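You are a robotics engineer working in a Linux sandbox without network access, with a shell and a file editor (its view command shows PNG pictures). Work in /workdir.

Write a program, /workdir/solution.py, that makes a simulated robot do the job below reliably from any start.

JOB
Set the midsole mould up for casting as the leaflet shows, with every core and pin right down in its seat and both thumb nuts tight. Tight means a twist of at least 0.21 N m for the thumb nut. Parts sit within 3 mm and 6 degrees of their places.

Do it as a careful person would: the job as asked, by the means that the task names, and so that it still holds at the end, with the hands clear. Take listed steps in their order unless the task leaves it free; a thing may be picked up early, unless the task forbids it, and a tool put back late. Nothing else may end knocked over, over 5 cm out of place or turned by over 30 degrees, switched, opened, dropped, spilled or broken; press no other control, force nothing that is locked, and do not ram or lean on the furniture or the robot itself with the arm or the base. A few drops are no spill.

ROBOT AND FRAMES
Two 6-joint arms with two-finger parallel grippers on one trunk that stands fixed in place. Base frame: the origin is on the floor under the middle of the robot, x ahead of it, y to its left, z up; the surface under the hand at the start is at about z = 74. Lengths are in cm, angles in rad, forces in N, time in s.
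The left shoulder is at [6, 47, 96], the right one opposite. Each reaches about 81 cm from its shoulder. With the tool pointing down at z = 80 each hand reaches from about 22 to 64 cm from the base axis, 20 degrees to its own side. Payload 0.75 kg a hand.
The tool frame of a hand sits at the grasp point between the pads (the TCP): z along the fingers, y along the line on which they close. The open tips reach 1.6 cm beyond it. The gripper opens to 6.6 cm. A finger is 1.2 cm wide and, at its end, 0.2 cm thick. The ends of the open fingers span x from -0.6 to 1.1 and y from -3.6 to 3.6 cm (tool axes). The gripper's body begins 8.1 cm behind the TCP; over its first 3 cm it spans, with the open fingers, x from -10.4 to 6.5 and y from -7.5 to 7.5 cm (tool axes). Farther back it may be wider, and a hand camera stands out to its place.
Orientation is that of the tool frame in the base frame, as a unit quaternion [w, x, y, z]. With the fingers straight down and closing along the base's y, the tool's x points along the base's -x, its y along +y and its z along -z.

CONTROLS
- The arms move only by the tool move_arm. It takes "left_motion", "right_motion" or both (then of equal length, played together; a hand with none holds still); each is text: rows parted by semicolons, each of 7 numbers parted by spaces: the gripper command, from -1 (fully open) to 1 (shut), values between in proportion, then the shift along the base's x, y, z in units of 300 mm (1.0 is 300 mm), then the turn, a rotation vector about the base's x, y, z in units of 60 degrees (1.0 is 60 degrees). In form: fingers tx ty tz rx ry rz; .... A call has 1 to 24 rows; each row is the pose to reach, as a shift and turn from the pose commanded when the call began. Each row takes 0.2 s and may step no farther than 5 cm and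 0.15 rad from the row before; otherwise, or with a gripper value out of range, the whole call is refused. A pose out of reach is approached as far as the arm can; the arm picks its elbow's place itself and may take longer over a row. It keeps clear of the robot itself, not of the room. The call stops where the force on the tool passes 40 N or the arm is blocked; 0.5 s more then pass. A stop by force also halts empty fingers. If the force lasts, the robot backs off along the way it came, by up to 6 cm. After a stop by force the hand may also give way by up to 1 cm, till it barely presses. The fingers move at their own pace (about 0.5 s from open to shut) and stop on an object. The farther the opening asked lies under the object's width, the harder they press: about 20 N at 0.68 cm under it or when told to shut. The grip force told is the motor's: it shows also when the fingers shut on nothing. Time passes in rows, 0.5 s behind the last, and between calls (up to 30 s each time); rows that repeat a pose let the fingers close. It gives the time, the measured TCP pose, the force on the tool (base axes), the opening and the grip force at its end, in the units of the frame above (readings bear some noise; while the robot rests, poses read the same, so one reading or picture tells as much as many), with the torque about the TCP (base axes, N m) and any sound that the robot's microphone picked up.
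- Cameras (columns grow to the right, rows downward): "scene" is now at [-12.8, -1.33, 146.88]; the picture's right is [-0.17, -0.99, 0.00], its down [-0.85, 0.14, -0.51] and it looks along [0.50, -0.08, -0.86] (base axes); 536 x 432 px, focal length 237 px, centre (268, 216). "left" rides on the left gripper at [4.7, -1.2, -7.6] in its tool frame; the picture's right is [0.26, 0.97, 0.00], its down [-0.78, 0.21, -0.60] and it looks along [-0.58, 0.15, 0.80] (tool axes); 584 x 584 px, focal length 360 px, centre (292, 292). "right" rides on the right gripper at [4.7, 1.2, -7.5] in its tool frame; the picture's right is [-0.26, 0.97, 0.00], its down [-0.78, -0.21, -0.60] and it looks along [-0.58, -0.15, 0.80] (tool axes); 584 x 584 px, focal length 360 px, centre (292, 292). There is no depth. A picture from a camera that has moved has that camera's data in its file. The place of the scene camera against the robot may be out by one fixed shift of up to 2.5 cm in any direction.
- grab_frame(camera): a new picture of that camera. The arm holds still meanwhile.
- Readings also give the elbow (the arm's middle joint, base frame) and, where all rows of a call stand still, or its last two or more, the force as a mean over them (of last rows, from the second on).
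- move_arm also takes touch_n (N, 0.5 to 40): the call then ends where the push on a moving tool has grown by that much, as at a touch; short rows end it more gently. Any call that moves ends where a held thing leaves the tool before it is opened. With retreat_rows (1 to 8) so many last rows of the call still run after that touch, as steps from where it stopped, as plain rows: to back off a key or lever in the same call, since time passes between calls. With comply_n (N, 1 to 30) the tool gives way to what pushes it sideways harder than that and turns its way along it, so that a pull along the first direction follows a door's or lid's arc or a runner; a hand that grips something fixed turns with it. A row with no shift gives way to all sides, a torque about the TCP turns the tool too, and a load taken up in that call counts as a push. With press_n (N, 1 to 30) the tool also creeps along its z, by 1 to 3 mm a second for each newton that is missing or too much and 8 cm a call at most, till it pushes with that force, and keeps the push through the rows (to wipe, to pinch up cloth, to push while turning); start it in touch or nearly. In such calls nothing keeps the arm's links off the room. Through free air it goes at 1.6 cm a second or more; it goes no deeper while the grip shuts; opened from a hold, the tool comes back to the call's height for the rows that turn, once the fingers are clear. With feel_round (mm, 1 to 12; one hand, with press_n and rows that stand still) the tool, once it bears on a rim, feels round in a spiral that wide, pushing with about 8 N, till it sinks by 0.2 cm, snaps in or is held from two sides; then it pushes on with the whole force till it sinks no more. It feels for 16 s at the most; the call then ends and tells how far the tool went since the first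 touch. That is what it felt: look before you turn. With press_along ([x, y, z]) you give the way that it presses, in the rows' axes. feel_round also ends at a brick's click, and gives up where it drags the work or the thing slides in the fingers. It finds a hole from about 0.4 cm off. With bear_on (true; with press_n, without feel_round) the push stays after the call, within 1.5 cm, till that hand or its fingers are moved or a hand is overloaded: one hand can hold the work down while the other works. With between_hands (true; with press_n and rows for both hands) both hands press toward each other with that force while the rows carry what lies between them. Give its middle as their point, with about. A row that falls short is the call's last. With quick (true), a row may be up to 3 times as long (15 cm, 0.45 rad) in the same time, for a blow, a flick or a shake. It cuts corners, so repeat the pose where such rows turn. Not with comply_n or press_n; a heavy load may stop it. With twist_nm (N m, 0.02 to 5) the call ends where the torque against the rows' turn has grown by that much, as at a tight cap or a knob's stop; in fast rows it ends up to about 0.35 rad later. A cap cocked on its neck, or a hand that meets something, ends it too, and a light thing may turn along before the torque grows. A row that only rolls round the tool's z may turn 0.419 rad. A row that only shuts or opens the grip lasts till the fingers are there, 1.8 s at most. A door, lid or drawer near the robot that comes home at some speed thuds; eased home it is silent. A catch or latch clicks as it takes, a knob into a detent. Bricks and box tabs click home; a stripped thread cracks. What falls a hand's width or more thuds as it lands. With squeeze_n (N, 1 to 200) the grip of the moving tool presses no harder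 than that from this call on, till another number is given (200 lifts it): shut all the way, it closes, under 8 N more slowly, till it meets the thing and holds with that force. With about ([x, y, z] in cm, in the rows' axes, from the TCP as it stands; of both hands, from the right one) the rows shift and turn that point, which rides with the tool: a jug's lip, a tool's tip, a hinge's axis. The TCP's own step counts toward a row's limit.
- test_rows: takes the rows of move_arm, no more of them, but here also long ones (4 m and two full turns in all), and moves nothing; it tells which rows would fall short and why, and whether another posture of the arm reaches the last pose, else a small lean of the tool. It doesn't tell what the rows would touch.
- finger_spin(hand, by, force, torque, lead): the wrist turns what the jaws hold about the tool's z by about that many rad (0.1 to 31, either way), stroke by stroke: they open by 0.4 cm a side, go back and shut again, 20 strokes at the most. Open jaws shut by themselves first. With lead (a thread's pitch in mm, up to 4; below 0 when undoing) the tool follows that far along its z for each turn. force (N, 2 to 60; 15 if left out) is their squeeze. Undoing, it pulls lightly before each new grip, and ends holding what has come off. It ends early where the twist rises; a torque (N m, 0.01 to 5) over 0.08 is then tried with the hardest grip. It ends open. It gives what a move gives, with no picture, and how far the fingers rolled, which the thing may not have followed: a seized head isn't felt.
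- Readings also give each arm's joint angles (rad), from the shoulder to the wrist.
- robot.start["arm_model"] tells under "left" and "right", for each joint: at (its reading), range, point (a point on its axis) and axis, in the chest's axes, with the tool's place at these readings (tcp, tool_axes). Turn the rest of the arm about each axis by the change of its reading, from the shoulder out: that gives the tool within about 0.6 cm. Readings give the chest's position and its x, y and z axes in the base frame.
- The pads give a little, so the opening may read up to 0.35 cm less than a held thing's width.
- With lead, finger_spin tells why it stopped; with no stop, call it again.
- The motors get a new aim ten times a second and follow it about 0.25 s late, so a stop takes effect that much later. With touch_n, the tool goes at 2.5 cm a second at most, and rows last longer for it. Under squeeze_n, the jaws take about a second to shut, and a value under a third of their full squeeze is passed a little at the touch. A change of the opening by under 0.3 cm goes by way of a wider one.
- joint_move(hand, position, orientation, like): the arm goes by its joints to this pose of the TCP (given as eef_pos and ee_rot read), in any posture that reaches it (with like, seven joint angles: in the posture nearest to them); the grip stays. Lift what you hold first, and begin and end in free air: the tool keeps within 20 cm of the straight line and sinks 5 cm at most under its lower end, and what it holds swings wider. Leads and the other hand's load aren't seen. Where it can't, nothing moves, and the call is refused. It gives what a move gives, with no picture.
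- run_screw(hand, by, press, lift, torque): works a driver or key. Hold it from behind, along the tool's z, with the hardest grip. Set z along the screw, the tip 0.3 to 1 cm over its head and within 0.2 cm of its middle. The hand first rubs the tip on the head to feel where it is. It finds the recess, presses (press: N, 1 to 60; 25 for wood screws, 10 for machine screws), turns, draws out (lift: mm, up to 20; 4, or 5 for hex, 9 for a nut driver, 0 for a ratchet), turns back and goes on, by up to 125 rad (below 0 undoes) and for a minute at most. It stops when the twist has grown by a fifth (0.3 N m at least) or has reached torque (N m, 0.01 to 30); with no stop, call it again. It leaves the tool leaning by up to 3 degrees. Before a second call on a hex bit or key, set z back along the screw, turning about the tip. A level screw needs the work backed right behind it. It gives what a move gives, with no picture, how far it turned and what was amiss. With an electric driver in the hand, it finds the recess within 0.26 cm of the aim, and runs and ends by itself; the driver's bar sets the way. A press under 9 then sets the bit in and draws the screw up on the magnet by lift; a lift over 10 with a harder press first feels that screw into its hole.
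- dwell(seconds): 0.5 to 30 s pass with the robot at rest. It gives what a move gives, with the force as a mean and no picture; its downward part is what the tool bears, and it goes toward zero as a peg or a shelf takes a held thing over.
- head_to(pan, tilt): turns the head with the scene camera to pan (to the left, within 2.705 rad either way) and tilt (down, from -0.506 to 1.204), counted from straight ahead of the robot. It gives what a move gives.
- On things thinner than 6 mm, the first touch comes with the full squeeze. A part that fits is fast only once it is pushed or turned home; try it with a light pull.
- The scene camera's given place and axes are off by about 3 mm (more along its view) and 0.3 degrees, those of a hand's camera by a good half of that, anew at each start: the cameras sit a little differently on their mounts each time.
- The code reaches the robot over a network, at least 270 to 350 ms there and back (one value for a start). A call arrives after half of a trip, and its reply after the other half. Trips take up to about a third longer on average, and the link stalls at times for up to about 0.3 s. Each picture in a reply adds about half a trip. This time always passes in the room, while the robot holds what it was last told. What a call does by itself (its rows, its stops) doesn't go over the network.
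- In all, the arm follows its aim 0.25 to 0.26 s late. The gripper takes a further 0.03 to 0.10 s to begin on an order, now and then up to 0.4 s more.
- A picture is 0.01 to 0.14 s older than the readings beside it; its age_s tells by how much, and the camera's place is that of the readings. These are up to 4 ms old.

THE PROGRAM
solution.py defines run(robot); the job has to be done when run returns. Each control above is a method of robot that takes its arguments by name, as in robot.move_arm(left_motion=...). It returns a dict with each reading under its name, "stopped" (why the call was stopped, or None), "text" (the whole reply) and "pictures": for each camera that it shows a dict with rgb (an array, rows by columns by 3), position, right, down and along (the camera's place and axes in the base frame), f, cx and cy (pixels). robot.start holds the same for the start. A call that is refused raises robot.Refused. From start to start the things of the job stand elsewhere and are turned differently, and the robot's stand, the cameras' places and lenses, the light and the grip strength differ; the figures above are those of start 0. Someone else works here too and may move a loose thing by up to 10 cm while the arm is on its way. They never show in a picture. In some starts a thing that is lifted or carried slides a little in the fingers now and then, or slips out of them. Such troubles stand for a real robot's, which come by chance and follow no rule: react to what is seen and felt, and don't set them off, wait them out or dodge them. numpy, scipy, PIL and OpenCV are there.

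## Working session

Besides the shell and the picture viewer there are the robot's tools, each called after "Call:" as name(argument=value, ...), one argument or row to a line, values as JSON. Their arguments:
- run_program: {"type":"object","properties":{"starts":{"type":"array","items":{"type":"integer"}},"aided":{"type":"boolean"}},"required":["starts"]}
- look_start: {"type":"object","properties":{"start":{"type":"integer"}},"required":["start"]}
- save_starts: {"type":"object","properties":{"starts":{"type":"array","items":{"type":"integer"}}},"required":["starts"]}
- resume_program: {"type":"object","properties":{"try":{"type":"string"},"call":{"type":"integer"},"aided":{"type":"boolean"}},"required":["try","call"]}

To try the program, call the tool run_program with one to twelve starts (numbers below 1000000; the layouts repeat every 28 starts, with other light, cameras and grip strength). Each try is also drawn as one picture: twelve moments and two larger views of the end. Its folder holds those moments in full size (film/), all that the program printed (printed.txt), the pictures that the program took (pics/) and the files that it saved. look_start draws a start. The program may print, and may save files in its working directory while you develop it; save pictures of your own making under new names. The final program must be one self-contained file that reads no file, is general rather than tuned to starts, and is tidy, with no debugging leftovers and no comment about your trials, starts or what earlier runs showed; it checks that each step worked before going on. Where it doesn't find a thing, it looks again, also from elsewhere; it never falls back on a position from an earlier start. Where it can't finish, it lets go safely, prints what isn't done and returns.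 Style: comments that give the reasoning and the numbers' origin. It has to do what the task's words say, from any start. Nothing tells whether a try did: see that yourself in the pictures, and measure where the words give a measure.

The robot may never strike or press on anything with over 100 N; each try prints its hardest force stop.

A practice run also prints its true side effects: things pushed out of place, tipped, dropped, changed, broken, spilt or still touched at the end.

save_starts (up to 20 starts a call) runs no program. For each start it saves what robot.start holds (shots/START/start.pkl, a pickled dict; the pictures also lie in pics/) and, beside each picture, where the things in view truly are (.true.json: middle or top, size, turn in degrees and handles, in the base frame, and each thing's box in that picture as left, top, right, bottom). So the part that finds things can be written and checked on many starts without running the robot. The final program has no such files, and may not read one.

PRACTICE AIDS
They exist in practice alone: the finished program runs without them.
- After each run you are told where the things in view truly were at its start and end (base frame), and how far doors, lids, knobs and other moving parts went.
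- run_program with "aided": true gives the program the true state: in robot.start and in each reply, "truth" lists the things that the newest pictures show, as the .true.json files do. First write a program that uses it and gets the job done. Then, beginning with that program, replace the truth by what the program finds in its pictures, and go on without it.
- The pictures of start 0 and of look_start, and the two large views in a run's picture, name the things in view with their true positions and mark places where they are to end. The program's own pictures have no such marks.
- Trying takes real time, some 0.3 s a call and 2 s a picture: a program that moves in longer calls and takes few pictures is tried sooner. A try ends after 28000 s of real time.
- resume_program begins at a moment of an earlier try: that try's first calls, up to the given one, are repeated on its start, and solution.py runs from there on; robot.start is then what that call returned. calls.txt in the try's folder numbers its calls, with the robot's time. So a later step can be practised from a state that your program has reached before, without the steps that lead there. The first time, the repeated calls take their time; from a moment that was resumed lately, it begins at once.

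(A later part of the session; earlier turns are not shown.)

```bash
cd /workdir; cat src/30_vision.py; cat src/70_hands.py
```

```text
# ---------------------------------------------------------------- fitting shapes to pictures

class Fit:
    """A shape's pose as found in a picture, how many edge points were matched, and how many were in sight. The score
    tells rival fits apart; info is what the picture tells of a twist in the shape's frame (an inverse covariance)."""

    def __init__(self, T, count=0.0, in_sight=0.0, score=0.0, info=None):
        self.T, self.count, self.in_sight, self.score, self.info = T, count, in_sight, score, info
        self.share = count / max(in_sight, 1.0)


class View:
    """One picture, with the pose of its camera (x to the right, y down, z ahead)."""

    CELL = 3                # px; coarseness of the map of what stands in the way
    NARROW = ((4, 1.0), (2.5, 0.9), (2.5, 0.9))          # rounds of (search reach, blur), px
    WIDE = ((14, 2.5), (8, 1.8), (5, 1.2)) + NARROW[1:]

    def __init__(self, picture):
        self.rgb = picture["rgb"].astype(np.float32)
        self.f = picture["f"]
        self.centre = np.array([picture["cx"], picture["cy"]]) - 0.5
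        self.size = np.array(self.rgb.shape[1::-1])
        axes = np.array([picture["right"], picture["down"], picture["along"]]).T
        self.camera = pose(picture["position"], Rotation.from_matrix(axes).as_matrix())
        self.blurs, self.hues = {}, None
        u, v = np.meshgrid(*(np.arange(1, n + 1, self.CELL) for n in self.size))
        self.cells = self.rays(np.dstack([u, v]))
        self.hand = np.full(u.shape, 1e3, np.float32)
        self.depth = self.hand

    def rays(self, pixels):
        flat = (pixels - self.centre) / self.f
        return np.concatenate([flat, np.ones(flat.shape[:-1] + (1,))], -1)

    def pixels(self, points):
        """Where points given in the camera's frame show."""
        return points[..., :2] / np.maximum(points[..., 2:], 0.5) * self.f + self.centre

    def project(self, points):
        return self.pixels(apply(inv(self.camera), points))

    def on_level(self, pixels, height):
        rays = self.rays(np.asarray(pixels, float)) @ self.camera[:3, :3].T
        return self.camera[:3, 3] + rays * (height - self.camera[2, 3]) / np.minimum(rays[..., 2:], -1e-3)

    def inside(self, pixels, border=4):
        return ((pixels > border) & (pixels < self.size - 1 - border)).all(-1)

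    def depth_of(self, solids):
        """The depth at which the solids begin, cell by cell and widened by one cell."""
        depth = np.full(self.hand.shape, 1e3, np.float32)
        for solid in solids:
            solid = solid.at(inv(self.camera))
            window = np.s_[:, :]
            if solid.points[:, 2].max() < 0.5:
                continue
            if solid.points[:, 2].min() > 0.5:
                cells = self.pixels(solid.points) / self.CELL
                low, high = np.maximum(cells.min(0), 0).astype(int), np.maximum(cells.max(0) + 2, 0).astype(int)
                window = np.s_[low[1]:high[1], low[0]:high[0]]
            if depth[window].size:
                depth[window] = np.minimum(depth[window], solid.hit(np.zeros(3), self.cells[window]))
        return cv2.erode(depth, np.ones((3, 3)))

    def blocked_by(self, solids):
        """Names what may stand in front of the shapes looked for next, besides the hand."""
        self.depth = np.minimum(self.hand, self.depth_of(solids))

    def in_sight(self, pixels, depth):
        cell = np.clip(pixels / self.CELL, 0, np.array(self.depth.shape[::-1]) - 1).astype(int)
        return self.depth[cell[..., 1], cell[..., 0]] > depth - 0.1

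    def blurred(self, sigma):
        if sigma not in self.blurs:
            self.blurs[sigma] = cv2.GaussianBlur(self.rgb, (0, 0), sigma)
        return self.blurs[sigma]

    def colours(self, pixels, sigma):
        return cv2.remap(self.blurred(sigma), pixels.astype(np.float32), None, cv2.INTER_LINEAR,
                         borderMode=cv2.BORDER_REPLICATE)

    def lay(self, M, table):
        """Pixels, unit normals (toward the stronger side) and depths of the edges of a shape at M in the camera."""
        points = apply(M, table[:, :3])
        pixels = self.pixels(points)
        along, toward = (self.pixels(points + 0.01 * table[:, k:k + 3] @ M[:3, :3].T) - pixels for k in (3, 6))
        normals = unit(np.c_[-along[:, 1], along[:, 0]])
        return pixels, normals * np.sign((toward * normals).sum(1))[:, None], points[:, 2]

    def seek(self, table, pixels, normals, depth, reach, sigma):
        """Searches across each edge for a step of its colour. Gives the step's distance and its contrast."""
        pitch = max(0.5, sigma / 2)
        count = int(reach / pitch) + 2
        offsets = np.arange(-count, count + 1) * pitch
        track = pixels[:, None] + offsets[:, None] * normals[:, None]
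        beside = 1.5 * max(sigma, 1) * np.c_[-normals[:, 1], normals[:, 0]][:, None]
        rgb = sum(self.colours(track + k * beside, sigma) for k in (-1, 0, 1)) / 3
        level = np.einsum("nkc,nc->nk", rgb, table[:, 9:12])
        rise = (level[:, 2:] - level[:, :-2]) * (sigma + 0.6) / (2 * pitch)
        rise = np.where(table[:, 13:] > 0, np.abs(rise), rise)
        # A step counts against the brightness around it, so that dim pictures do as well as bright ones.
        contrast = rise / (rgb[:, 1:-1].mean(-1) + 25)
        peak = np.zeros(rise.shape, bool)
        peak[:, 1:-1] = (rise[:, 1:-1] >= rise[:, :-2]) & (rise[:, 1:-1] > rise[:, 2:])
        contrast = np.maximum(contrast, 0) * (peak & self.in_sight(track[:, 1:-1], depth[:, None]))
        offsets = offsets[1:-1]
        liking = contrast / (contrast + 0.06) * np.exp(-0.5 * (offsets / (0.8 * reach)) ** 2)
        rows, best = np.arange(len(table)), np.clip(liking.argmax(1), 1, len(offsets) - 2)
        before, top, after = (rise[rows, best + k] for k in (-1, 0, 1))
        fraction = np.clip(0.5 * (before - after) / np.minimum(before - 2 * top + after, -1e-6), -0.5, 0.5)
        # Mere shading rises just as much some pixels to either side.
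        shading = np.minimum(*(rise[rows, np.clip(best + k, 0, len(offsets) - 1)] for k in (-5, 5)))
        sharp = np.clip(1 - shading / np.maximum(top, 1e-6), 0, 1)
        return offsets[best] + pitch * fraction, contrast[rows, best] * sharp

    def sightings(self, shape, T, reach, sigma):
        """The edge points of a shape at T that are in sight: their table, and in the picture their normals, where
        they were found and with what contrast."""
        M = inv(self.camera) @ T
        table = shape(inv(M)[:3, 3])
        pixels, normals, depth = self.lay(M, table)
        seen = (depth > 2) & self.inside(pixels) & self.in_sight(pixels, depth)
        if seen.sum() < 10:
            return []
        offset, contrast = self.seek(table[seen], pixels[seen], normals[seen], depth[seen], reach, sigma)
        return [(self, table[seen], normals[seen], pixels[seen] + offset[:, None] * normals[seen], contrast)]

    def misses(self, T, table, normals, found):
        """How far edge points were found from where they would show at T, and how a twist of T changes that."""
        M = inv(self.camera) @ T
        points = apply(M, table[:, :3])
        slope = np.c_[normals, -(normals * points[:, :2]).sum(1) / points[:, 2]] * self.f / points[:, 2:] @ M[:3, :3]
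        return np.c_[((found - self.pixels(points)) * normals).sum(1), slope, np.cross(table[:, :3], slope)]

    def fit(self, shape, expected, cov, start=None, rounds=WIDE, others=()):
        """Moves a shape until its edges lie on those of this picture and of any others. shape(eye) gives its edges
        as seen from a place in its own frame; expected and cov say what is known of its pose beforehand."""
        T, prior = expected if start is None else start, np.linalg.inv(cov)
        for reach, sigma in rounds:
            seen = [sighting for view in (self, *others) for sighting in view.sightings(shape, T, reach, sigma)]
            if not seen:
                return Fit(T)
            weights = np.concatenate([table[:, 12] for _, table, *_ in seen])
            contrast = np.concatenate([contrast for *_, contrast in seen])
            # Grain alone makes contrasts of about 0.008.
            strength, scale = np.clip((contrast - 0.008) / 0.05, 0, 1) * weights, max(0.7, reach / 4)
            for _ in range(5):
                rows = np.vstack([view.misses(T, *points) for view, *points, _ in seen])
                miss, jacobian = rows[:, 0], rows[:, 1:]
                # Neighbouring points err alike, so each counts as if it were twice as noisy as the scale.
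                weight = strength / (1 + (miss / scale) ** 2) ** 2 / (2 * scale) ** 2
                info = jacobian.T @ (jacobian * weight[:, None])
                pull = jacobian.T @ (weight * miss) - prior @ untwist(inv(expected) @ T)
                T = T @ twist(np.linalg.solve(info + prior, pull))
        matched = np.abs(miss) < 1.3
        score = (matched * contrast / (contrast + 0.1) - 0.2) @ weights
        return Fit(T, strength @ matched, weights.sum(), score, info)

    def match(self, table, poses, sigma):
        """How well the edges lie on steps of their colour, for each of many poses."""
        M = inv(self.camera) @ poses
        points = np.einsum("kij,nj->kni", M[:, :3, :3], table[:, :3]) + M[:, None, :3, 3]
        pixels = self.pixels(points)
        along, toward = (self.pixels(points + 0.01 * np.einsum("kij,nj->kni", M[:, :3, :3], table[:, k:k + 3]))
                         - pixels for k in (3, 6))
        normals = unit(np.dstack([-along[..., 1], along[..., 0]]))
        normals *= np.sign((toward * normals).sum(-1))[..., None] * sigma
        strong, weak = self.colours(pixels + normals, sigma), self.colours(pixels - normals, sigma)
        rise = ((strong - weak) * table[:, 9:12]).sum(-1) / ((strong + weak).mean(-1) / 2 + 25)
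        rise = np.where(table[:, 13] > 0, np.abs(rise), rise)
        seen = self.inside(pixels) & self.in_sight(pixels, points[..., 2])
        return (rise / (np.abs(rise) + 0.15) * seen) @ table[:, 12] / table[:, 12].sum()

    def best_of(self, shape, poses, sigma, count, unlike, others=()):
        """The few poses that match best and differ from each other by at least so many cm."""
        poses, score = np.array(poses), 0.0
        for view in (self, *others):
            table = shape(apply(inv(poses[len(poses) // 2]), view.camera[:3, 3]))
            table = table[::max(1, len(table) // 160)]
            score += np.concatenate([view.match(table, poses[k:k + 1000], sigma) for k in range(0, len(poses), 1000)])
        corners = np.einsum("kij,nj->kni", poses[:, :3, :3], table[::8, :3]) + poses[:, None, :3, 3]
        chosen = []
        for _ in range(count):
            best = score.argmax()
            chosen.append(poses[best])
            score = np.where(np.linalg.norm(corners - corners[best], axis=-1).max(1) < unlike, -1, score)
        return chosen

    def best_fit(self, shape, expected, cov, starts, rounds=WIDE):
        return max((self.fit(shape, expected, cov, start, rounds) for start in starts), key=lambda fit: fit.score)

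    def find(self, shape, expected, cov, swing):
        """As fit, for a shape that may show up to swing (rad) away from where it is expected."""
        steps = np.arange(-swing, swing + 1e-6, 0.014)
        turns = [(a, b, c) for a in steps for b in steps for c in np.arange(-0.08, 0.09, 0.04)]
        poses = np.tile(np.eye(4), (len(turns), 1, 1))
        poses[:, :3, :3] = Rotation.from_rotvec(turns).as_matrix()
        poses = self.camera @ poses @ inv(self.camera) @ expected
        return self.best_fit(shape, expected, cov, [expected] + self.best_of(shape, poses, 3.5, 6, 1.0))

    def in_fingers(self, kind, tool, gripped):
        """Fits the part in the fingers, and tells whether it has slid between the pads. Where it was gripped is
        known better than one picture can tell, so that is given up only for a clearly better fit."""
        pivot = pose(TIP - 0.4 * UP)
        expected, A = tool @ gripped, adjoint(inv(gripped) @ pivot)
        firm = A @ spread(0.08, 0.05, 0.08, 0.01, 0.015, 0.02) @ A.T
        fit = self.fit(kind.edges, expected, firm, rounds=self.WIDE[1:])
        steps = np.arange(-0.96, 1.0, 0.12)
        shifts = np.array([pose((x, 0, z)) for x in steps for z in steps])
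        leans = np.array([pivot @ twist((0, 0, 0, 0, lean, 0)) @ inv(pivot) for lean in np.arange(-0.48, 0.5, 0.12)])
        poses = (tool @ shifts[:, None] @ leans @ gripped).reshape(-1, 4, 4)
        blur, rounds = (3.0, self.WIDE) if kind is PLATE else (1.0, self.WIDE[2:])
        slid = self.best_fit(kind.edges, expected, A @ spread(0.4, 0.06, 0.4, 0.015, 0.15, 0.03) @ A.T,
                             [expected] + self.best_of(kind.edges, poses, blur, 8, 0.15), rounds)
        return (slid, True) if slid.score > fit.score + 0.06 * fit.in_sight + 1 else (fit, False)

    def oval_yaw(self, kind, T):
        """The turn of an upright oval core; None if too little of it shows. Its length and width differ by only a
        millimetre, and its walls mirror the bench, so this goes by the rim of its top face alone. The rim is found
        in linear light, where blur doesn't shift it, and not where the chamfer shows under 3 px wide."""
        light = cv2.GaussianBlur((self.rgb / 255) ** 2.2, (0, 0), 0.6)
        table = ring(0, 0, kind.height, *kind.rim[:, :2].max(0), 120)
        offsets, rows = np.arange(-3.5, 3.51, 0.25), np.arange(len(table))
        for reach in (2.0, 1.5, 1.2):
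            M, rim = inv(self.camera) @ T, table[:, :3]
            pixels, normals, depth = self.lay(M, table)

            def shown(shift):
                return ((self.pixels(apply(M, rim + shift)) - pixels) * normals).sum(1)

            track, beside = pixels[:, None] + offsets[:, None] * normals[:, None], normals[:, None, ::-1] * (-1, 1)
            profile = sum(cv2.remap(light, np.float32(track + k * beside), None, cv2.INTER_CUBIC)
                          for k in (-1, 0, 1)) / 3
            step = profile[:, 20:25].mean(1) - profile[:, 4:9].mean(1)
            rise = ((profile[:, 2:] - profile[:, :-2]) * unit(step)[:, None]).sum(-1)
            best = np.clip((rise * (np.abs(offsets[1:-1]) <= reach)).argmax(1), 1, len(offsets) - 4)
            before, top, after = (rise[rows, best + k] for k in (-1, 0, 1))
            fraction = np.clip(0.5 * (before - after) / np.minimum(before - 2 * top + after, -1e-9), -0.5, 0.5)
            miss = offsets[best + 1] + 0.25 * fraction
            contrast = np.linalg.norm(step, axis=1) / (profile.mean((1, 2)) + 0.006)
            chamfer, seen = shown(0.11 * table[:, 6:9] - 0.23 * UP), self.inside(pixels) & self.in_sight(pixels, depth)
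            if seen.mean() < 0.85:
                return None
            strength = (seen * (top >= np.maximum(before, after)) * contrast ** 2 / (contrast ** 2 + 1.5) *
                        np.where((chamfer < 0) | (chamfer > 3), 1.0, 0.03))
< truncated lines 249-346 >
...1, -3 * np.sign(shoulder[1]), 3), tool_axes(0))
            arm.follow(arm.arc(arm.tool, T, 3.5) if self.bench.rack is None else plan_way(self.bench, arm, T), 2)
            arm.parked = True

    def use(self, arm):
        for other in self.arms:
            if other is not arm:
                self.park(other)
        self.arm = arm
        if not arm.calibrated:
            self.calibrate()

    def views_of(self, point, distance, ways):
        """Pictures of a point, one for each slant and side that a hand can get to, by the hand that does so best."""
        for slant, side in ways:
            choices = [(*viewpoint(self.bench, arm, point, distance, slant, side), arm) for arm in self.arms]
            _, T, arm = min(choices, key=lambda choice: choice[0] + 1.5 * (choice[2] is not self.arm))
            if T is not None and not arm.calibrated:
                self.use(arm)
                yield from self.views_of(point, distance, [(slant, side)])
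            elif T is not None:
                self.use(arm)
                arm.opening = arm.FULL_WIDTH
                try:
                    self.go(T)
                except Setback:
                    continue
                yield self.sight()

    # ---- seeing

    def overview(self, pan=-0.15, tilt=0.8):
        for arm in self.arms:
            self.park(arm)
        self.robot.head_to(pan=pan, tilt=tilt)
        return View(self.robot.grab_frame(camera="scene")["pictures"]["scene"])

    def calibrate(self):
        """Three pictures of the mould, in unlike postures, tell the joints' errors."""
        arm, bench = self.arm, self.bench
        inward, good = -np.sign(arm.chain.shoulder[1]), 0
        arm.opening = arm.FULL_WIDTH
        for distance, slant, side in ((26, 0.7, 0.0), (18, 0.9, 0.6), (18, 1.1, -0.6), (22, 0.5, -0.3), (22, 1.0, 0.3)):
            # The plate's handle may hide the mould's middle.
            aims = (viewpoint(bench, arm, apply(bench.mould, (x, 0, 0)), distance, slant, side * inward)
                    for x in (0, 6, -6))
            T = next((T for _, T in aims if T is not None), None)
            if T is None:
                continue
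            self.go(T)
            view = arm.look()
            if not arm.mounted:
                arm.measure_mount(view)
            view.blocked_by(self.clutter())
            # From the head, the mould's two ends are hard to tell apart.
            unsure = not good and not any(other.calibrated for other in self.arms)
            poses = [bench.mould, bench.mould @ upright((0, 0, 0), np.pi)][:1 + unsure]
            fit, T = max(((view.find(self.landmark, T, arm.doubt(view, T), 0.03 if good else 0.14), T) for T in poses),
                         key=lambda pair: pair[0].count)
            if fit.share > 0.55 and fit.count > 60:
                bench.mould, good = T, good + 1
                arm.learn(view, fit, T)
            if good >= 3 and arm.mounted:
                arm.calibrated = True
                return
        raise Setback(f"the {arm.side} camera can't make out the mould")

    def clutter(self):
        """The parts that may hide the edges of the mould and the rack."""
        covered = self.landmark is not mould_edges
        return [hull for part in self.bench.parts if not (part.kind is PLATE and covered) for hull in part.hulls]

    def anchor(self, view, shape, T, loose=np.zeros((6, 6))):
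        """Finds a thing that is bolted down in a picture, and learns from it where the hand is."""
        cov = self.arm.doubt(view, T) + loose
        fit = view.fit(shape, T, cov)
        if fit.in_sight > 45 and fit.share < 0.7:
            # Farther off, a long edge may lock onto its neighbour, so such a fit has to be clearly better.
            wide = view.find(shape, T, 4 * cov, 0.06)
            fit = wide if wide.share > max(fit.share + 0.15, 0.62) else fit
        if fit.share < 0.55 or fit.count < 25:
            return None
        self.arm.learn(view, fit, T, loose)
        return fit.T

    def sight(self):
        """A picture from the hand, with its pose trued by the mould or the rack, and the part in the fingers found."""
        arm, bench = self.arm, self.bench
        view = arm.look()
        if arm.load is not None:
            arm.load.T = arm.tool @ arm.held
        view.blocked_by(self.clutter())
        T = self.anchor(view, self.landmark, bench.mould)
        self.seen = np.eye(4) if T is None else T @ inv(bench.mould)
        if T is None and apart(view.camera, bench.rack) < 35 and bench.rack_known:
            T = self.anchor(view, rack_edges, bench.rack, spread(0.15, 0.15, 0.03, 0.001, 0.001, 0.003))
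            if T is not None:
                bench.move_rack(levelled(T, bench.rack[2, 3]))
        if arm.load is not None:
            self.see_load(view)
        return view

    def see_rack(self):
        bench = self.bench
        for view in self.views_of(bench.rack[:3, 3], 22, [(0.8, 0.0), (0.6, 0.6), (1.0, -0.6)]):
            view.blocked_by([])
            loose = spread(1, 1, 0.03, 0.001, 0.001, 0.03)
            fit = view.find(rack_edges, bench.rack, self.arm.doubt(view, bench.rack) + loose, 0.1)
            if fit.share > 0.55 and fit.count > 40:
                self.arm.learn(view, fit, bench.rack, loose)
                bench.move_rack(levelled(fit.T, bench.rack[2, 3]))
                bench.rack_known = True
                bench.notice(view)
                return
        raise Setback("the rack can't be made out")

    def see_load(self, view):
        arm, kind = self.arm, self.arm.load.kind
        view.blocked_by([solid for solid in self.bench.solids(arm.load, MOULD_PIECES) if solid.radius > 5])
        tool = view.camera @ inv(arm.mount)
        fit, slid = view.in_fingers(kind, tool, arm.gripped)
        if fit.share < 0.35:
            raise Setback(f"the {kind.name} doesn't show in the fingers")
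        arm.held, arm.load.T = inv(tool) @ fit.T, fit.T
        if slid:
            arm.gripped = arm.held

    # ---- taking and leaving

    def make_sure(self, view, part, fitted):
        """Goes on only if a loose part has been fitted where it was, and its colour shows there too. Bare steel is
        easily overlooked, so such a part is kept in mind for another look."""
        if not fitted and part.kind is GUIDE:
            part.doubt()
        elif not fitted:
            self.bench.parts.remove(part)
        self.bench.notice(view)
        if not fitted or part not in self.bench.parts:
            raise Lost(part.middle, f"the {part.kind.name} isn't where it was")

    def take(self, move):
        self.use(move.arm)
        arm, bench, part, kind = self.arm, self.bench, move.part, move.part.kind
        part.T = part.T @ move.take_turn
        planned = part.T
        rise = apply(part.T, kind.body.points)[:, 2].max() + 1.5 - apply(part.T @ move.grip, TIP)[2]
        arm.opening = move.take_opening
        self.go(raised(part.T @ move.grip, rise))
        for _ in range(3):
            view = self.sight()
            self.make_sure(view, part, bench.measure(view, part, arm.doubt(view, part.T), 0.8 if part.racked else 1.2))
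            aim = part.T @ move.grip
            if (apart(part.T, planned) > 1.0 or
                    clearance(arm, aim, hand_dots(arm, arm.opening), bench.solids(part), move.level) < 0):
                part.yaw_doubt = 0.3
                raise Setback(f"the {kind.name} calls for another grip")
            miss = untwist(inv(raised(aim, rise)) @ arm.tool)
            if np.linalg.norm(miss[:3]) < 1.0 and np.linalg.norm(miss[3:]) < 0.04:
                break
            arm.slide(raised(aim, rise))
        tip = apply(aim, TIP)
        arm.shift(TIP, tip + UP * (rise - 0.4), tip)
        arm.settle(TIP, tip, 0.1, 3)
        there = np.linalg.norm(apply(arm.tool, TIP) - tip) < 0.45
        if there:
            arm.grip(0)
        # The pads give by about 0.15; the nut's flats and corners differ by 0.2.
        if not there or not -0.45 < arm.width - move.width < 0.2:
            part.missed.append(aim)
            part.doubt()
            self.let_go(part, move.take_opening)
            raise Setback(f"the fingers didn't close on the {kind.name}")
        if kind is ARCH and arm.width < ARCH.width - 0.165:
            # On its side it looks much the same, but is 0.1 narrower. On its flat faces the pads give by only 0.115.
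            middle = pose(kind.body.middle)
            part.T = part.T @ middle @ pose(rotation=rotm((np.pi / 2, 0, 0))) @ inv(middle)
            self.let_go(part, move.take_opening)
            raise Setback("the arch core lies on its side")
        held = inv(arm.tool) @ part.T
        held[1, 3] -= (apply(held, kind.body.middle) - apply(inv(move.grip), kind.body.middle))[1]
        arm.load, arm.held, arm.gripped, arm.load_width = part, held, held, arm.width
        lift = max(2.0, bench.level_under(part.middle, part) + 1.5 - apply(part.T, kind.dots)[:, 2].min())
        part.loose = part.racked = False
        if arm.overloaded:
            way = plan_drag(bench, arm, part, part.T, arm.tool)
            if way is None:
                raise Setback("the cover plate lies too far out to be lifted")
            arm.follow(arm.line(arm.tool, pose(way) @ arm.tool, 0.7), 2)
        # The plate's weight bends the arm down by about 1 cm.
        arm.shift(TIP, apply(arm.tool, TIP) + UP * (lift + (kind is PLATE)))
        arm.check_load()
        self.sight()

    def let_go(self, part=None, opening=None):
        """Opens the fingers and lifts them clear of the part that they were on."""
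        arm = self.arm
        if arm.load is not None:
            part, arm.load = arm.load, None
            part.T, part.loose, part.yaw_doubt = arm.tool @ arm.held, True, 0.1
        top = apply(arm.tool, TIP)[2] + 1.0 if part is None else apply(part.T, part.kind.points)[:, 2].max()
        arm.grip(opening or arm.opening or min(arm.width + SPARE, arm.FULL_WIDTH))
        arm.shift(TIP, np.r_[apply(arm.tool, TIP)[:2], max(top + 1.8, apply(arm.tool, TIP)[2])])

    def hover(self, goal, offset):
        """Turns the part in the hand true, at an offset from its goal. Gives the goal as the last picture shows it."""
        arm = self.arm
        for _ in range(4):
            self.sight()
            target = self.seen @ goal
            turn = rotv(target[:3, :3].T @ arm.load.T[:3, :3])
            if not arm.load.kind.period:
                target = target @ upright((0, 0, 0), turn[2])
                turn[2] = 0
            if np.linalg.norm(turn) < (0.012 if arm.load.kind is PLATE else 0.025):
                break
            arm.slide(pose(offset) @ target @ inv(arm.held))
        return target

    def lay(self, goal, opening=None):
        arm, part = self.arm, self.arm.load
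        self.go(raised(goal, 1.8) @ inv(arm.held))
        self.hover(goal, 1.8 * UP)
        arm.shift(arm.held[:3, 3], goal[:3, 3] - 0.35 * UP, step=0.25, bear=True)
        self.let_go(part, opening)
        part.T = pose((*part.T[:2, 3], goal[2, 3]), goal[:3, :3])

    def sink(self, target, depth):
        """Feels the part in the hand down into a seat so deep, and tells whether it got there. The joints push with
        about 1 N for each mm that the command lies too deep, and 8 N upset a part in the fingers, so it goes by
        short steps. Where it is held up, it circles more and more widely.

        The guide pins let the plate turn by a degree or two, which is enough for it to land on a stud, so it is
        also wobbled. It mostly can't be lifted for another try, and is felt for the longer."""
        arm, foot, plate = self.arm, self.arm.held[:3, 3], self.arm.load.kind is PLATE
        left, stalls, size = depth, 0, 0
        goals = [target + UP * depth, target + UP * (depth - 0.1) - 0.15 * arm.give(foot)]
        while stalls < (17 if plate else 5):
            arm.shift(foot, *goals, step=0.2, wobble=0.015 * size * plate, bear=True)
            before, left = left, apply(arm.tool, foot)[2] - target[2]
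            if left < 0.1 or (left < min(0.3, depth / 2) and stalls):
                return True
            stalls = 0 if left < before - 0.12 else stalls + 1
            left, size = min(left, before), stalls and (stalls - 1) % 4 + 1
            goals = [target + UP * (left - 0.25) - 0.2 * arm.give(foot)]
            if stalls:
                middle = target + UP * left - 0.3 * arm.give(foot)
                angles = 2 * stalls + np.arange(0, 7, 0.6)
                goals = [middle + 0.07 * size * heading(angle) for angle in angles] + [middle]
        return False

    def insert(self, goal, depth):
        """Lowers the part in the hand into a seat so deep. If it doesn't go in, it is lifted and looked at again."""
        arm, kind = self.arm, self.arm.load.kind
        # An overloaded arm can mend a miss only outward, so the plate comes in a little short.
        short = 0.5 * (kind is PLATE) * heading(arm.bearing(goal[:3, 3]))
        self.go(pose(UP * (depth + 1.5) - short) @ goal @ inv(arm.held))
        # A picture tells the held part's distance only to about 2 %, so after two misses the aim allows for that.
        for beyond in (0.0, 0.0, 0.2, -0.2, 0.0):
            target = self.hover(goal, UP * (depth + 1.2) - short / 2)[:3, 3]
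            target = target + beyond * unit((arm.tool @ arm.mount)[:3, 2] * (1, 1, 0))
            foot, above = arm.held[:3, 3], target + UP * (depth + 0.45)
            arm.shift(foot, above)
            arm.settle(foot, above, kind.play / 2, 4, 0.25)
            if self.sink(target, depth):
                return
            if arm.overloaded:
                break
            arm.shift(foot, target + UP * (depth + 1.0))
            arm.check_load()
        raise Setback(f"the {kind.name} doesn't go in")

    def rack_up(self):
        """Stands a pin in a free hole of the rack, where it can't roll or topple, if its hold allows that."""
        bench, part = self.bench, self.arm.load
        for kind, place in RACK_PLACES:
            T, depth = bench.rack @ pose(place), -place[2]
            if kind is part.kind and all(apart(T, other.T) > 1.5 for other in bench.parts if other is not part):
                goal, opening = plan_turn(bench, self.arm, T, depth + 1.4)
                if goal is not None:
                    self.insert(goal, depth)
                    self.let_go(part, opening)
                    part.T, part.racked = bench.rack @ pose(place), True
                    return

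    def lay_aside(self):
        self.lay(plan_aside(self.bench, self.arm))

    def lift(self):
        self.arm.shift(TIP, apply(self.arm.tool, TIP) + 2.5 * UP)

    def lower(self):
        """Goes down until the part in the hand bears on something."""
        arm, height = self.arm, np.inf
        while apply(arm.tool, TIP)[2] < height - 0.15:
            height = apply(arm.tool, TIP)[2]
            arm.shift(TIP, apply(arm.tool, TIP) - 0.6 * UP, bear=True)
```

```bash
cd /workdir; ls runs | tail -30; ls runs/038_start517 runs/038_start517/pics; grep -E "COCK|flat|SETBACK|height|sink|TAKE" runs/038_start517/trace.txt; cat dev/range.py; cat dev/dbg.py
```

```text
035_start508
035_start509
035_start510
035_start511
036_start512
036_start513
036_start514
036_start515
036_start516
036_start517
036_start518
036_start519
036_start520
036_start521
036_start522
036_start523
037_start16
037_start21
037_start309
037_start33
037_start512
037_start517
038_start309
038_start33
038_start502
038_start512
038_start515
038_start517
038_start521
038_start523
runs/038_start517:
calls.txt
film
film.png
log.pkl
pics
printed.txt
solution.py
trace.txt

runs/038_start517/pics:
000_left.json
000_left.png
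000_right.json
000_right.png
000_scene.json
000_scene.png
005_scene.json
005_scene.png
008_right.json
008_right.png
010_right.json
010_right.png
013_right.json
013_right.png
016_right.json
016_right.png
019_right.json
019_right.png
025_right.json
025_right.png
029_right.json
029_right.png
032_right.json
032_right.png
034_right.json
034_right.png
045_right.json
045_right.png
048_right.json
048_right.png
051_right.json
051_right.png
053_right.json
053_right.png
056_right.json
056_right.png
  12     0 TAKE arch core right cost 1.3 tilt0.26 az1.56 st0.4 | tilt0.26 az1.57 st0.1 tip [0.1 0.  0.9] 
  19     0 COCK [ 0.3 -0.   0. ]
  35     0    height arch core None 0.29/18 yaw -179.1 TRUE [48.3, -5.6, 77.3] y-91 t45
  37     0    height arch core None 0.32/19 yaw -179.1 TRUE [48.3, -5.6, 77.3] y-91 t45
  39     0    height arch core 0.5 0.63/40 yaw 179.3 TRUE [48.3, -5.6, 77.3] y-91 t45
  43     0    flat True TRUE [48.3, -5.6, 77.3] y-91 t45 [('0.57', '0.046', '-0.03'), ('0.64', '-0.033', '-0.27')]
import glob,re,sys,cv2,numpy as np
d=glob.glob('/workdir/runs/'+sys.argv[1])[0]; lo,hi=int(sys.argv[2]),int(sys.argv[3]); size=int(sys.argv[4]) if len(sys.argv)>4 else 300; cols=1800//size
num=lambda p:int(re.search(r'/(\d+)_[a-z]+.png',p).group(1))
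ims=[]
for p in sorted(glob.glob(d+'/pics/*.png'),key=num):
    if not lo<=num(p)<=hi: continue
    im=cv2.imread(p); im=im if 'scene' in p else im[::-1,::-1]
    im=cv2.resize(np.uint8(255*(im/255)**0.75),(size,size),interpolation=cv2.INTER_AREA)
    cv2.putText(im,p.split('/')[-1][:-4],(5,18),0,0.55,(0,255,255),2); ims.append(im)
while len(ims)%cols: ims.append(0*ims[0])
cv2.imwrite('/workdir/view/a.png',np.vstack([np.hstack(ims[i:i+cols]) for i in range(0,len(ims),cols)]))
# ---- development only: tracing
import time as _time
_T = []; _S = {}
def _tr(*a):
    r = _S['robot']; _T.append('%4d %5.0f ' % (r.n, r.log[-1]['out'].get('t', 0)) + ' '.join(str(x) for x in a))
    if _S.get('echo'): print(_T[-1])
def _true(kind, p):
    ts = _S['robot'].things(kind.name)
    if not ts: return ''
    t = min(ts, key=lambda t: np.linalg.norm(np.array(t['centre']) - p)); return 'TRUE %s y%d t%d' % (t['centre'], t['yaw'], t['tilt'])
def _wrap(cls, name, after=None, before=None):
    old = getattr(cls, name)
    def new(self, *a, **k):
        ctx = before(self, *a, **k) if before else None
        try: out = old(self, *a, **k)
        except Setback as e:
            if not hasattr(e, 'told'): e.told = 1; _tr('SETBACK in', name, ':', str(e)[:150])
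            raise
        if after: after(self, out, ctx, *a, **k)
        return out
    setattr(cls, name, new)
def _mm(v): return np.round(np.array(v) * 10, 1)
def _desc(arm, T): return 'tilt%.2f az%.2f st%.1f' % (-np.arcsin(T[2, 0]), np.arctan2(-T[0, 1], T[1, 1]), arm.strain(arm.joints_for(T)))
def _keep(view, what, T):
    _S['robot'].log[view.n].setdefault('fits', []).append((what, inv(view.camera) @ T)); _S['robot'].log[view.n]['depth'] = view.hand.astype(np.float16)
_fit = View.fit
def _fit2(self, shape, *a, **k):
    f = _fit(self, shape, *a, **k); f.shape = shape; self.fits = getattr(self, 'fits', []) + [f]; return f
View.fit = _fit2
def _best(view, shape, since=0):
    fs = [f for f in getattr(view, 'fits', [])[since:] if f.shape == shape]
    f = max(fs, key=lambda f: f.score) if fs else None
    return '%.2f/%d' % (f.share, f.count) if f else '-'
def _looked(s, v, c): v.n = _S['robot'].n
_wrap(Arm, 'look', _looked)
_wrap(Arm, 'learn', lambda s, o, c, view, fit, real, *a: (_tr('   learn', s.side[0], 'rack' if fit.shape is rack_edges else 'mould', '%.2f/%d' % (fit.share, fit.count), 'innov', _mm(c), 'rest', _mm((fit.T - real)[:3, 3])),
      _keep(view, 'rack' if fit.shape is rack_edges else 'mould' if fit.shape is mould_edges else 'cover plate', fit.T)), lambda s, view, fit, real, *a: (fit.T - real)[:3, 3])
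_wrap(Arm, 'measure_mount', lambda s, o, c, v: _tr('   mount', s.mounted, _mm((s.mount - s.given_mount)[:3, 3])))
_wrap(Arm, 'settle', lambda s, o, c, point, goal, *a: _tr('   settle', _mm(c[1] - goal), '->', _mm(apply(s.tool, point) - goal), _S['robot'].n - c[0], 'F', s.force), lambda s, point, *a: (_S['robot'].n, apply(s.tool, point)))
_wrap(Arm, 'shift', lambda s, o, c, point, *goals, **k: k.get('bear') and _tr('   push' if len(goals) < 4 else '   circle', _mm(apply(s.tool, point) - goals[-1]), 'goal z %.2f' % goals[-1][2], 'F', s.force, 'w', s.width, _true(s.load.kind, apply(s.tool, point)) if s.load else ''))
_wrap(Arm, 'grip', lambda s, o, c, w: w == 0 and _tr('   shut', s.width, s.reading[s.side + '_gripper_force']))
_wrap(Arm, 'send')
_wrap(Arm, 'follow', lambda s, o, c, *a, **k: k.get('bear') and _tr('   turn', 'w', s.width, 'T', s.reading[s.side + '_ft_torque'], 'F', s.force, (s.reading['stopped'] or '')[:20], _true(NUT, apply(s.tool, TIP))))
_wrap(Bench, 'measure', lambda s, o, c, view, part, *a: (_tr('   measure', part.kind.name, o, _best(view, part.kind.edges), 'moved', _mm((part.T - c)[:3, 3]), 'at', part.T[:3, 3].round(1), 'yaw %.1f+-%.1f' % (np.degrees(yaw_of(part.T)), np.degrees(part.yaw_doubt)), _true(part.kind, part.middle)), _keep(view, part.kind.name, part.T)), lambda s, view, part, *a: part.T)
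def _noticed(s, o, c, view):
    for p in c:
        if p not in s.parts: _tr('   gone', p.kind.name, p.T[:3, 3].round(1))
    for p in s.parts:
        if p not in c:
            _tr('   new', p.kind.name, p.T[:3, 3].round(1), 'yaw %.0f lean %.0f' % (np.degrees(yaw_of(p.T)), np.degrees(lean_of(p.T))), '' if p.vague else _true(p.kind, p.middle))
            if not p.vague: _keep(view, p.kind.name, p.T)
_wrap(Bench, 'notice', _noticed, lambda s, view: list(s.parts))
_wrap(Bench, 'lay_out', lambda s, o, c, v, w: _tr('layout', o, *[(T[:3, 3].round(1), round(np.degrees(yaw_of(T)), 1)) for T in (s.mould, s.rack, s.leaflet) if T is not None]))
_wrap(Hands, 'see_load', lambda s, o, c, view: (_tr('   load', _best(view, s.arm.load.kind.edges), 'SLID' if s.arm.gripped is not c else '', 'vs grip', _mm((s.arm.held - c)[:3, 3]), 'lean %.1f yaw %.1f' % (np.degrees(lean_of(s.arm.load.T)), np.degrees(yaw_of(s.arm.load.T))), _true(s.arm.load.kind, s.arm.load.middle)), _keep(view, s.arm.load.kind.name, s.arm.load.T)), lambda s, v: s.arm.gripped)
_wrap(Hands, 'take', None, lambda s, m: _tr('TAKE', m.part.kind.name, m.arm.side, 'cost %.1f' % m.cost, _desc(m.arm, m.part.T @ m.take_turn @ m.grip), '|', _desc(m.arm, m.goal @ m.grip), 'tip', apply(m.grip, TIP).round(1), '' if m.final else 'RELAY %s' % m.goal[:2, 3].round()))
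_wrap(Hands, 'insert', lambda s, o, c, g, d: _tr(' inserted'), lambda s, g, d: _tr(' insert at', (inv(s.bench.mould) @ g)[:3, 3].round(1)))
_wrap(Hands, 'views_of', None, lambda s, p, *a: _tr(' views of', np.round(p, 1), a))
_wrap(Job, 'height_in', lambda s, o, c, view, seat, *a: (_tr('   height', seat.kind.name, None if o is None else round(o * 10, 1), _best(view, seat.kind.edges, c), 'yaw %.1f' % np.degrees(yaw_of(inv(s.bench.mould) @ seat.part.T)), _true(seat.kind, seat.part.middle)), _keep(view, seat.kind.name, s.seen @ seat.part.T)), lambda s, view, seat, *a: len(getattr(view, 'fits', [])))
for _n in ('rack_up', 'lower', 'lay', 'overview', 'calibrate', 'recover', 'tighten', 'wrench', 'sweep', 'confirm', 'find', 'study', 'survey'):
    _wrap(Job, _n, None, (lambda n: lambda s, *a, **k: _tr(' ' + n) if n not in ('find', 'study', 'confirm', 'sweep') else None)(_n))
_run = run
def _job(robot):
    _S['robot'] = robot; t = _time.process_time()
    try: _run(robot)
    finally:
        open('trace.txt', 'w').write('\n'.join(_T) + '\n'); print('calls', robot.n, 'cpu %.0f' % (_time.process_time() - t), 'setbacks', sum('SETBACK' in l for l in _T))
run = spied(_job, REPLAY if 'REPLAY' in globals() else None)
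_wrap(Hands, 'sink', lambda s, o, c, t, d: _tr('  sink', s.arm.load.kind.name, o, _S['robot'].n - c), lambda s, t, d: (_tr('  mouth at %.2f floor %.2f' % (t[2] + d, t[2]), 'give', s.arm.give(s.arm.held[:3, 3]).round(2), 'reach %.0f' % s.arm.outreach(s.arm.q)), _S['robot'].n)[1])

_wrap(View, 'oval_yaw', lambda s, o, c, kind, T: _tr('   oval', None if o is None else round(np.degrees(o), 1), 'dist %.1f slant %.2f az %.0f' % (np.linalg.norm(c), np.arccos(-unit(c)[2]), np.degrees(np.arctan2(c[1], c[0]))), _true(kind, T[:3, 3])), lambda s, kind, T: T[:3, 3] + 2.2 * UP - s.camera[:3, 3])
def _made(s, o, c, views, lump):
    _tr('   make_out', lump.kind.name, lump.middle.round(1), 'views', [v.n for v in views]); _noticed(s, o, c, views[0])
_wrap(Bench, 'make_out', _made, lambda s, *a: list(s.parts))
_wrap(Bench, 'notice_guide', lambda s, o, c, view, points: _noticed(s, o, c, view), lambda s, *a: list(s.parts))

def _flat(s, o, c, seat):
    _tr('   flat', o, _true(ARCH, seat.part.middle), [('%.2f' % f.share, '%.3f' % f.T[2, 0], '%.2f' % (f.T[2, 3] - 76.4)) for f in _S.get('bf', [])[c:] if f.shape == ARCH.edges])
_wrap(View, 'best_fit', lambda s, o, c, *a, **k: _S.setdefault('bf', []).append(o))
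_wrap(Job, 'lies_flat', _flat, lambda s, seat: len(_S.get('bf', [])))
```

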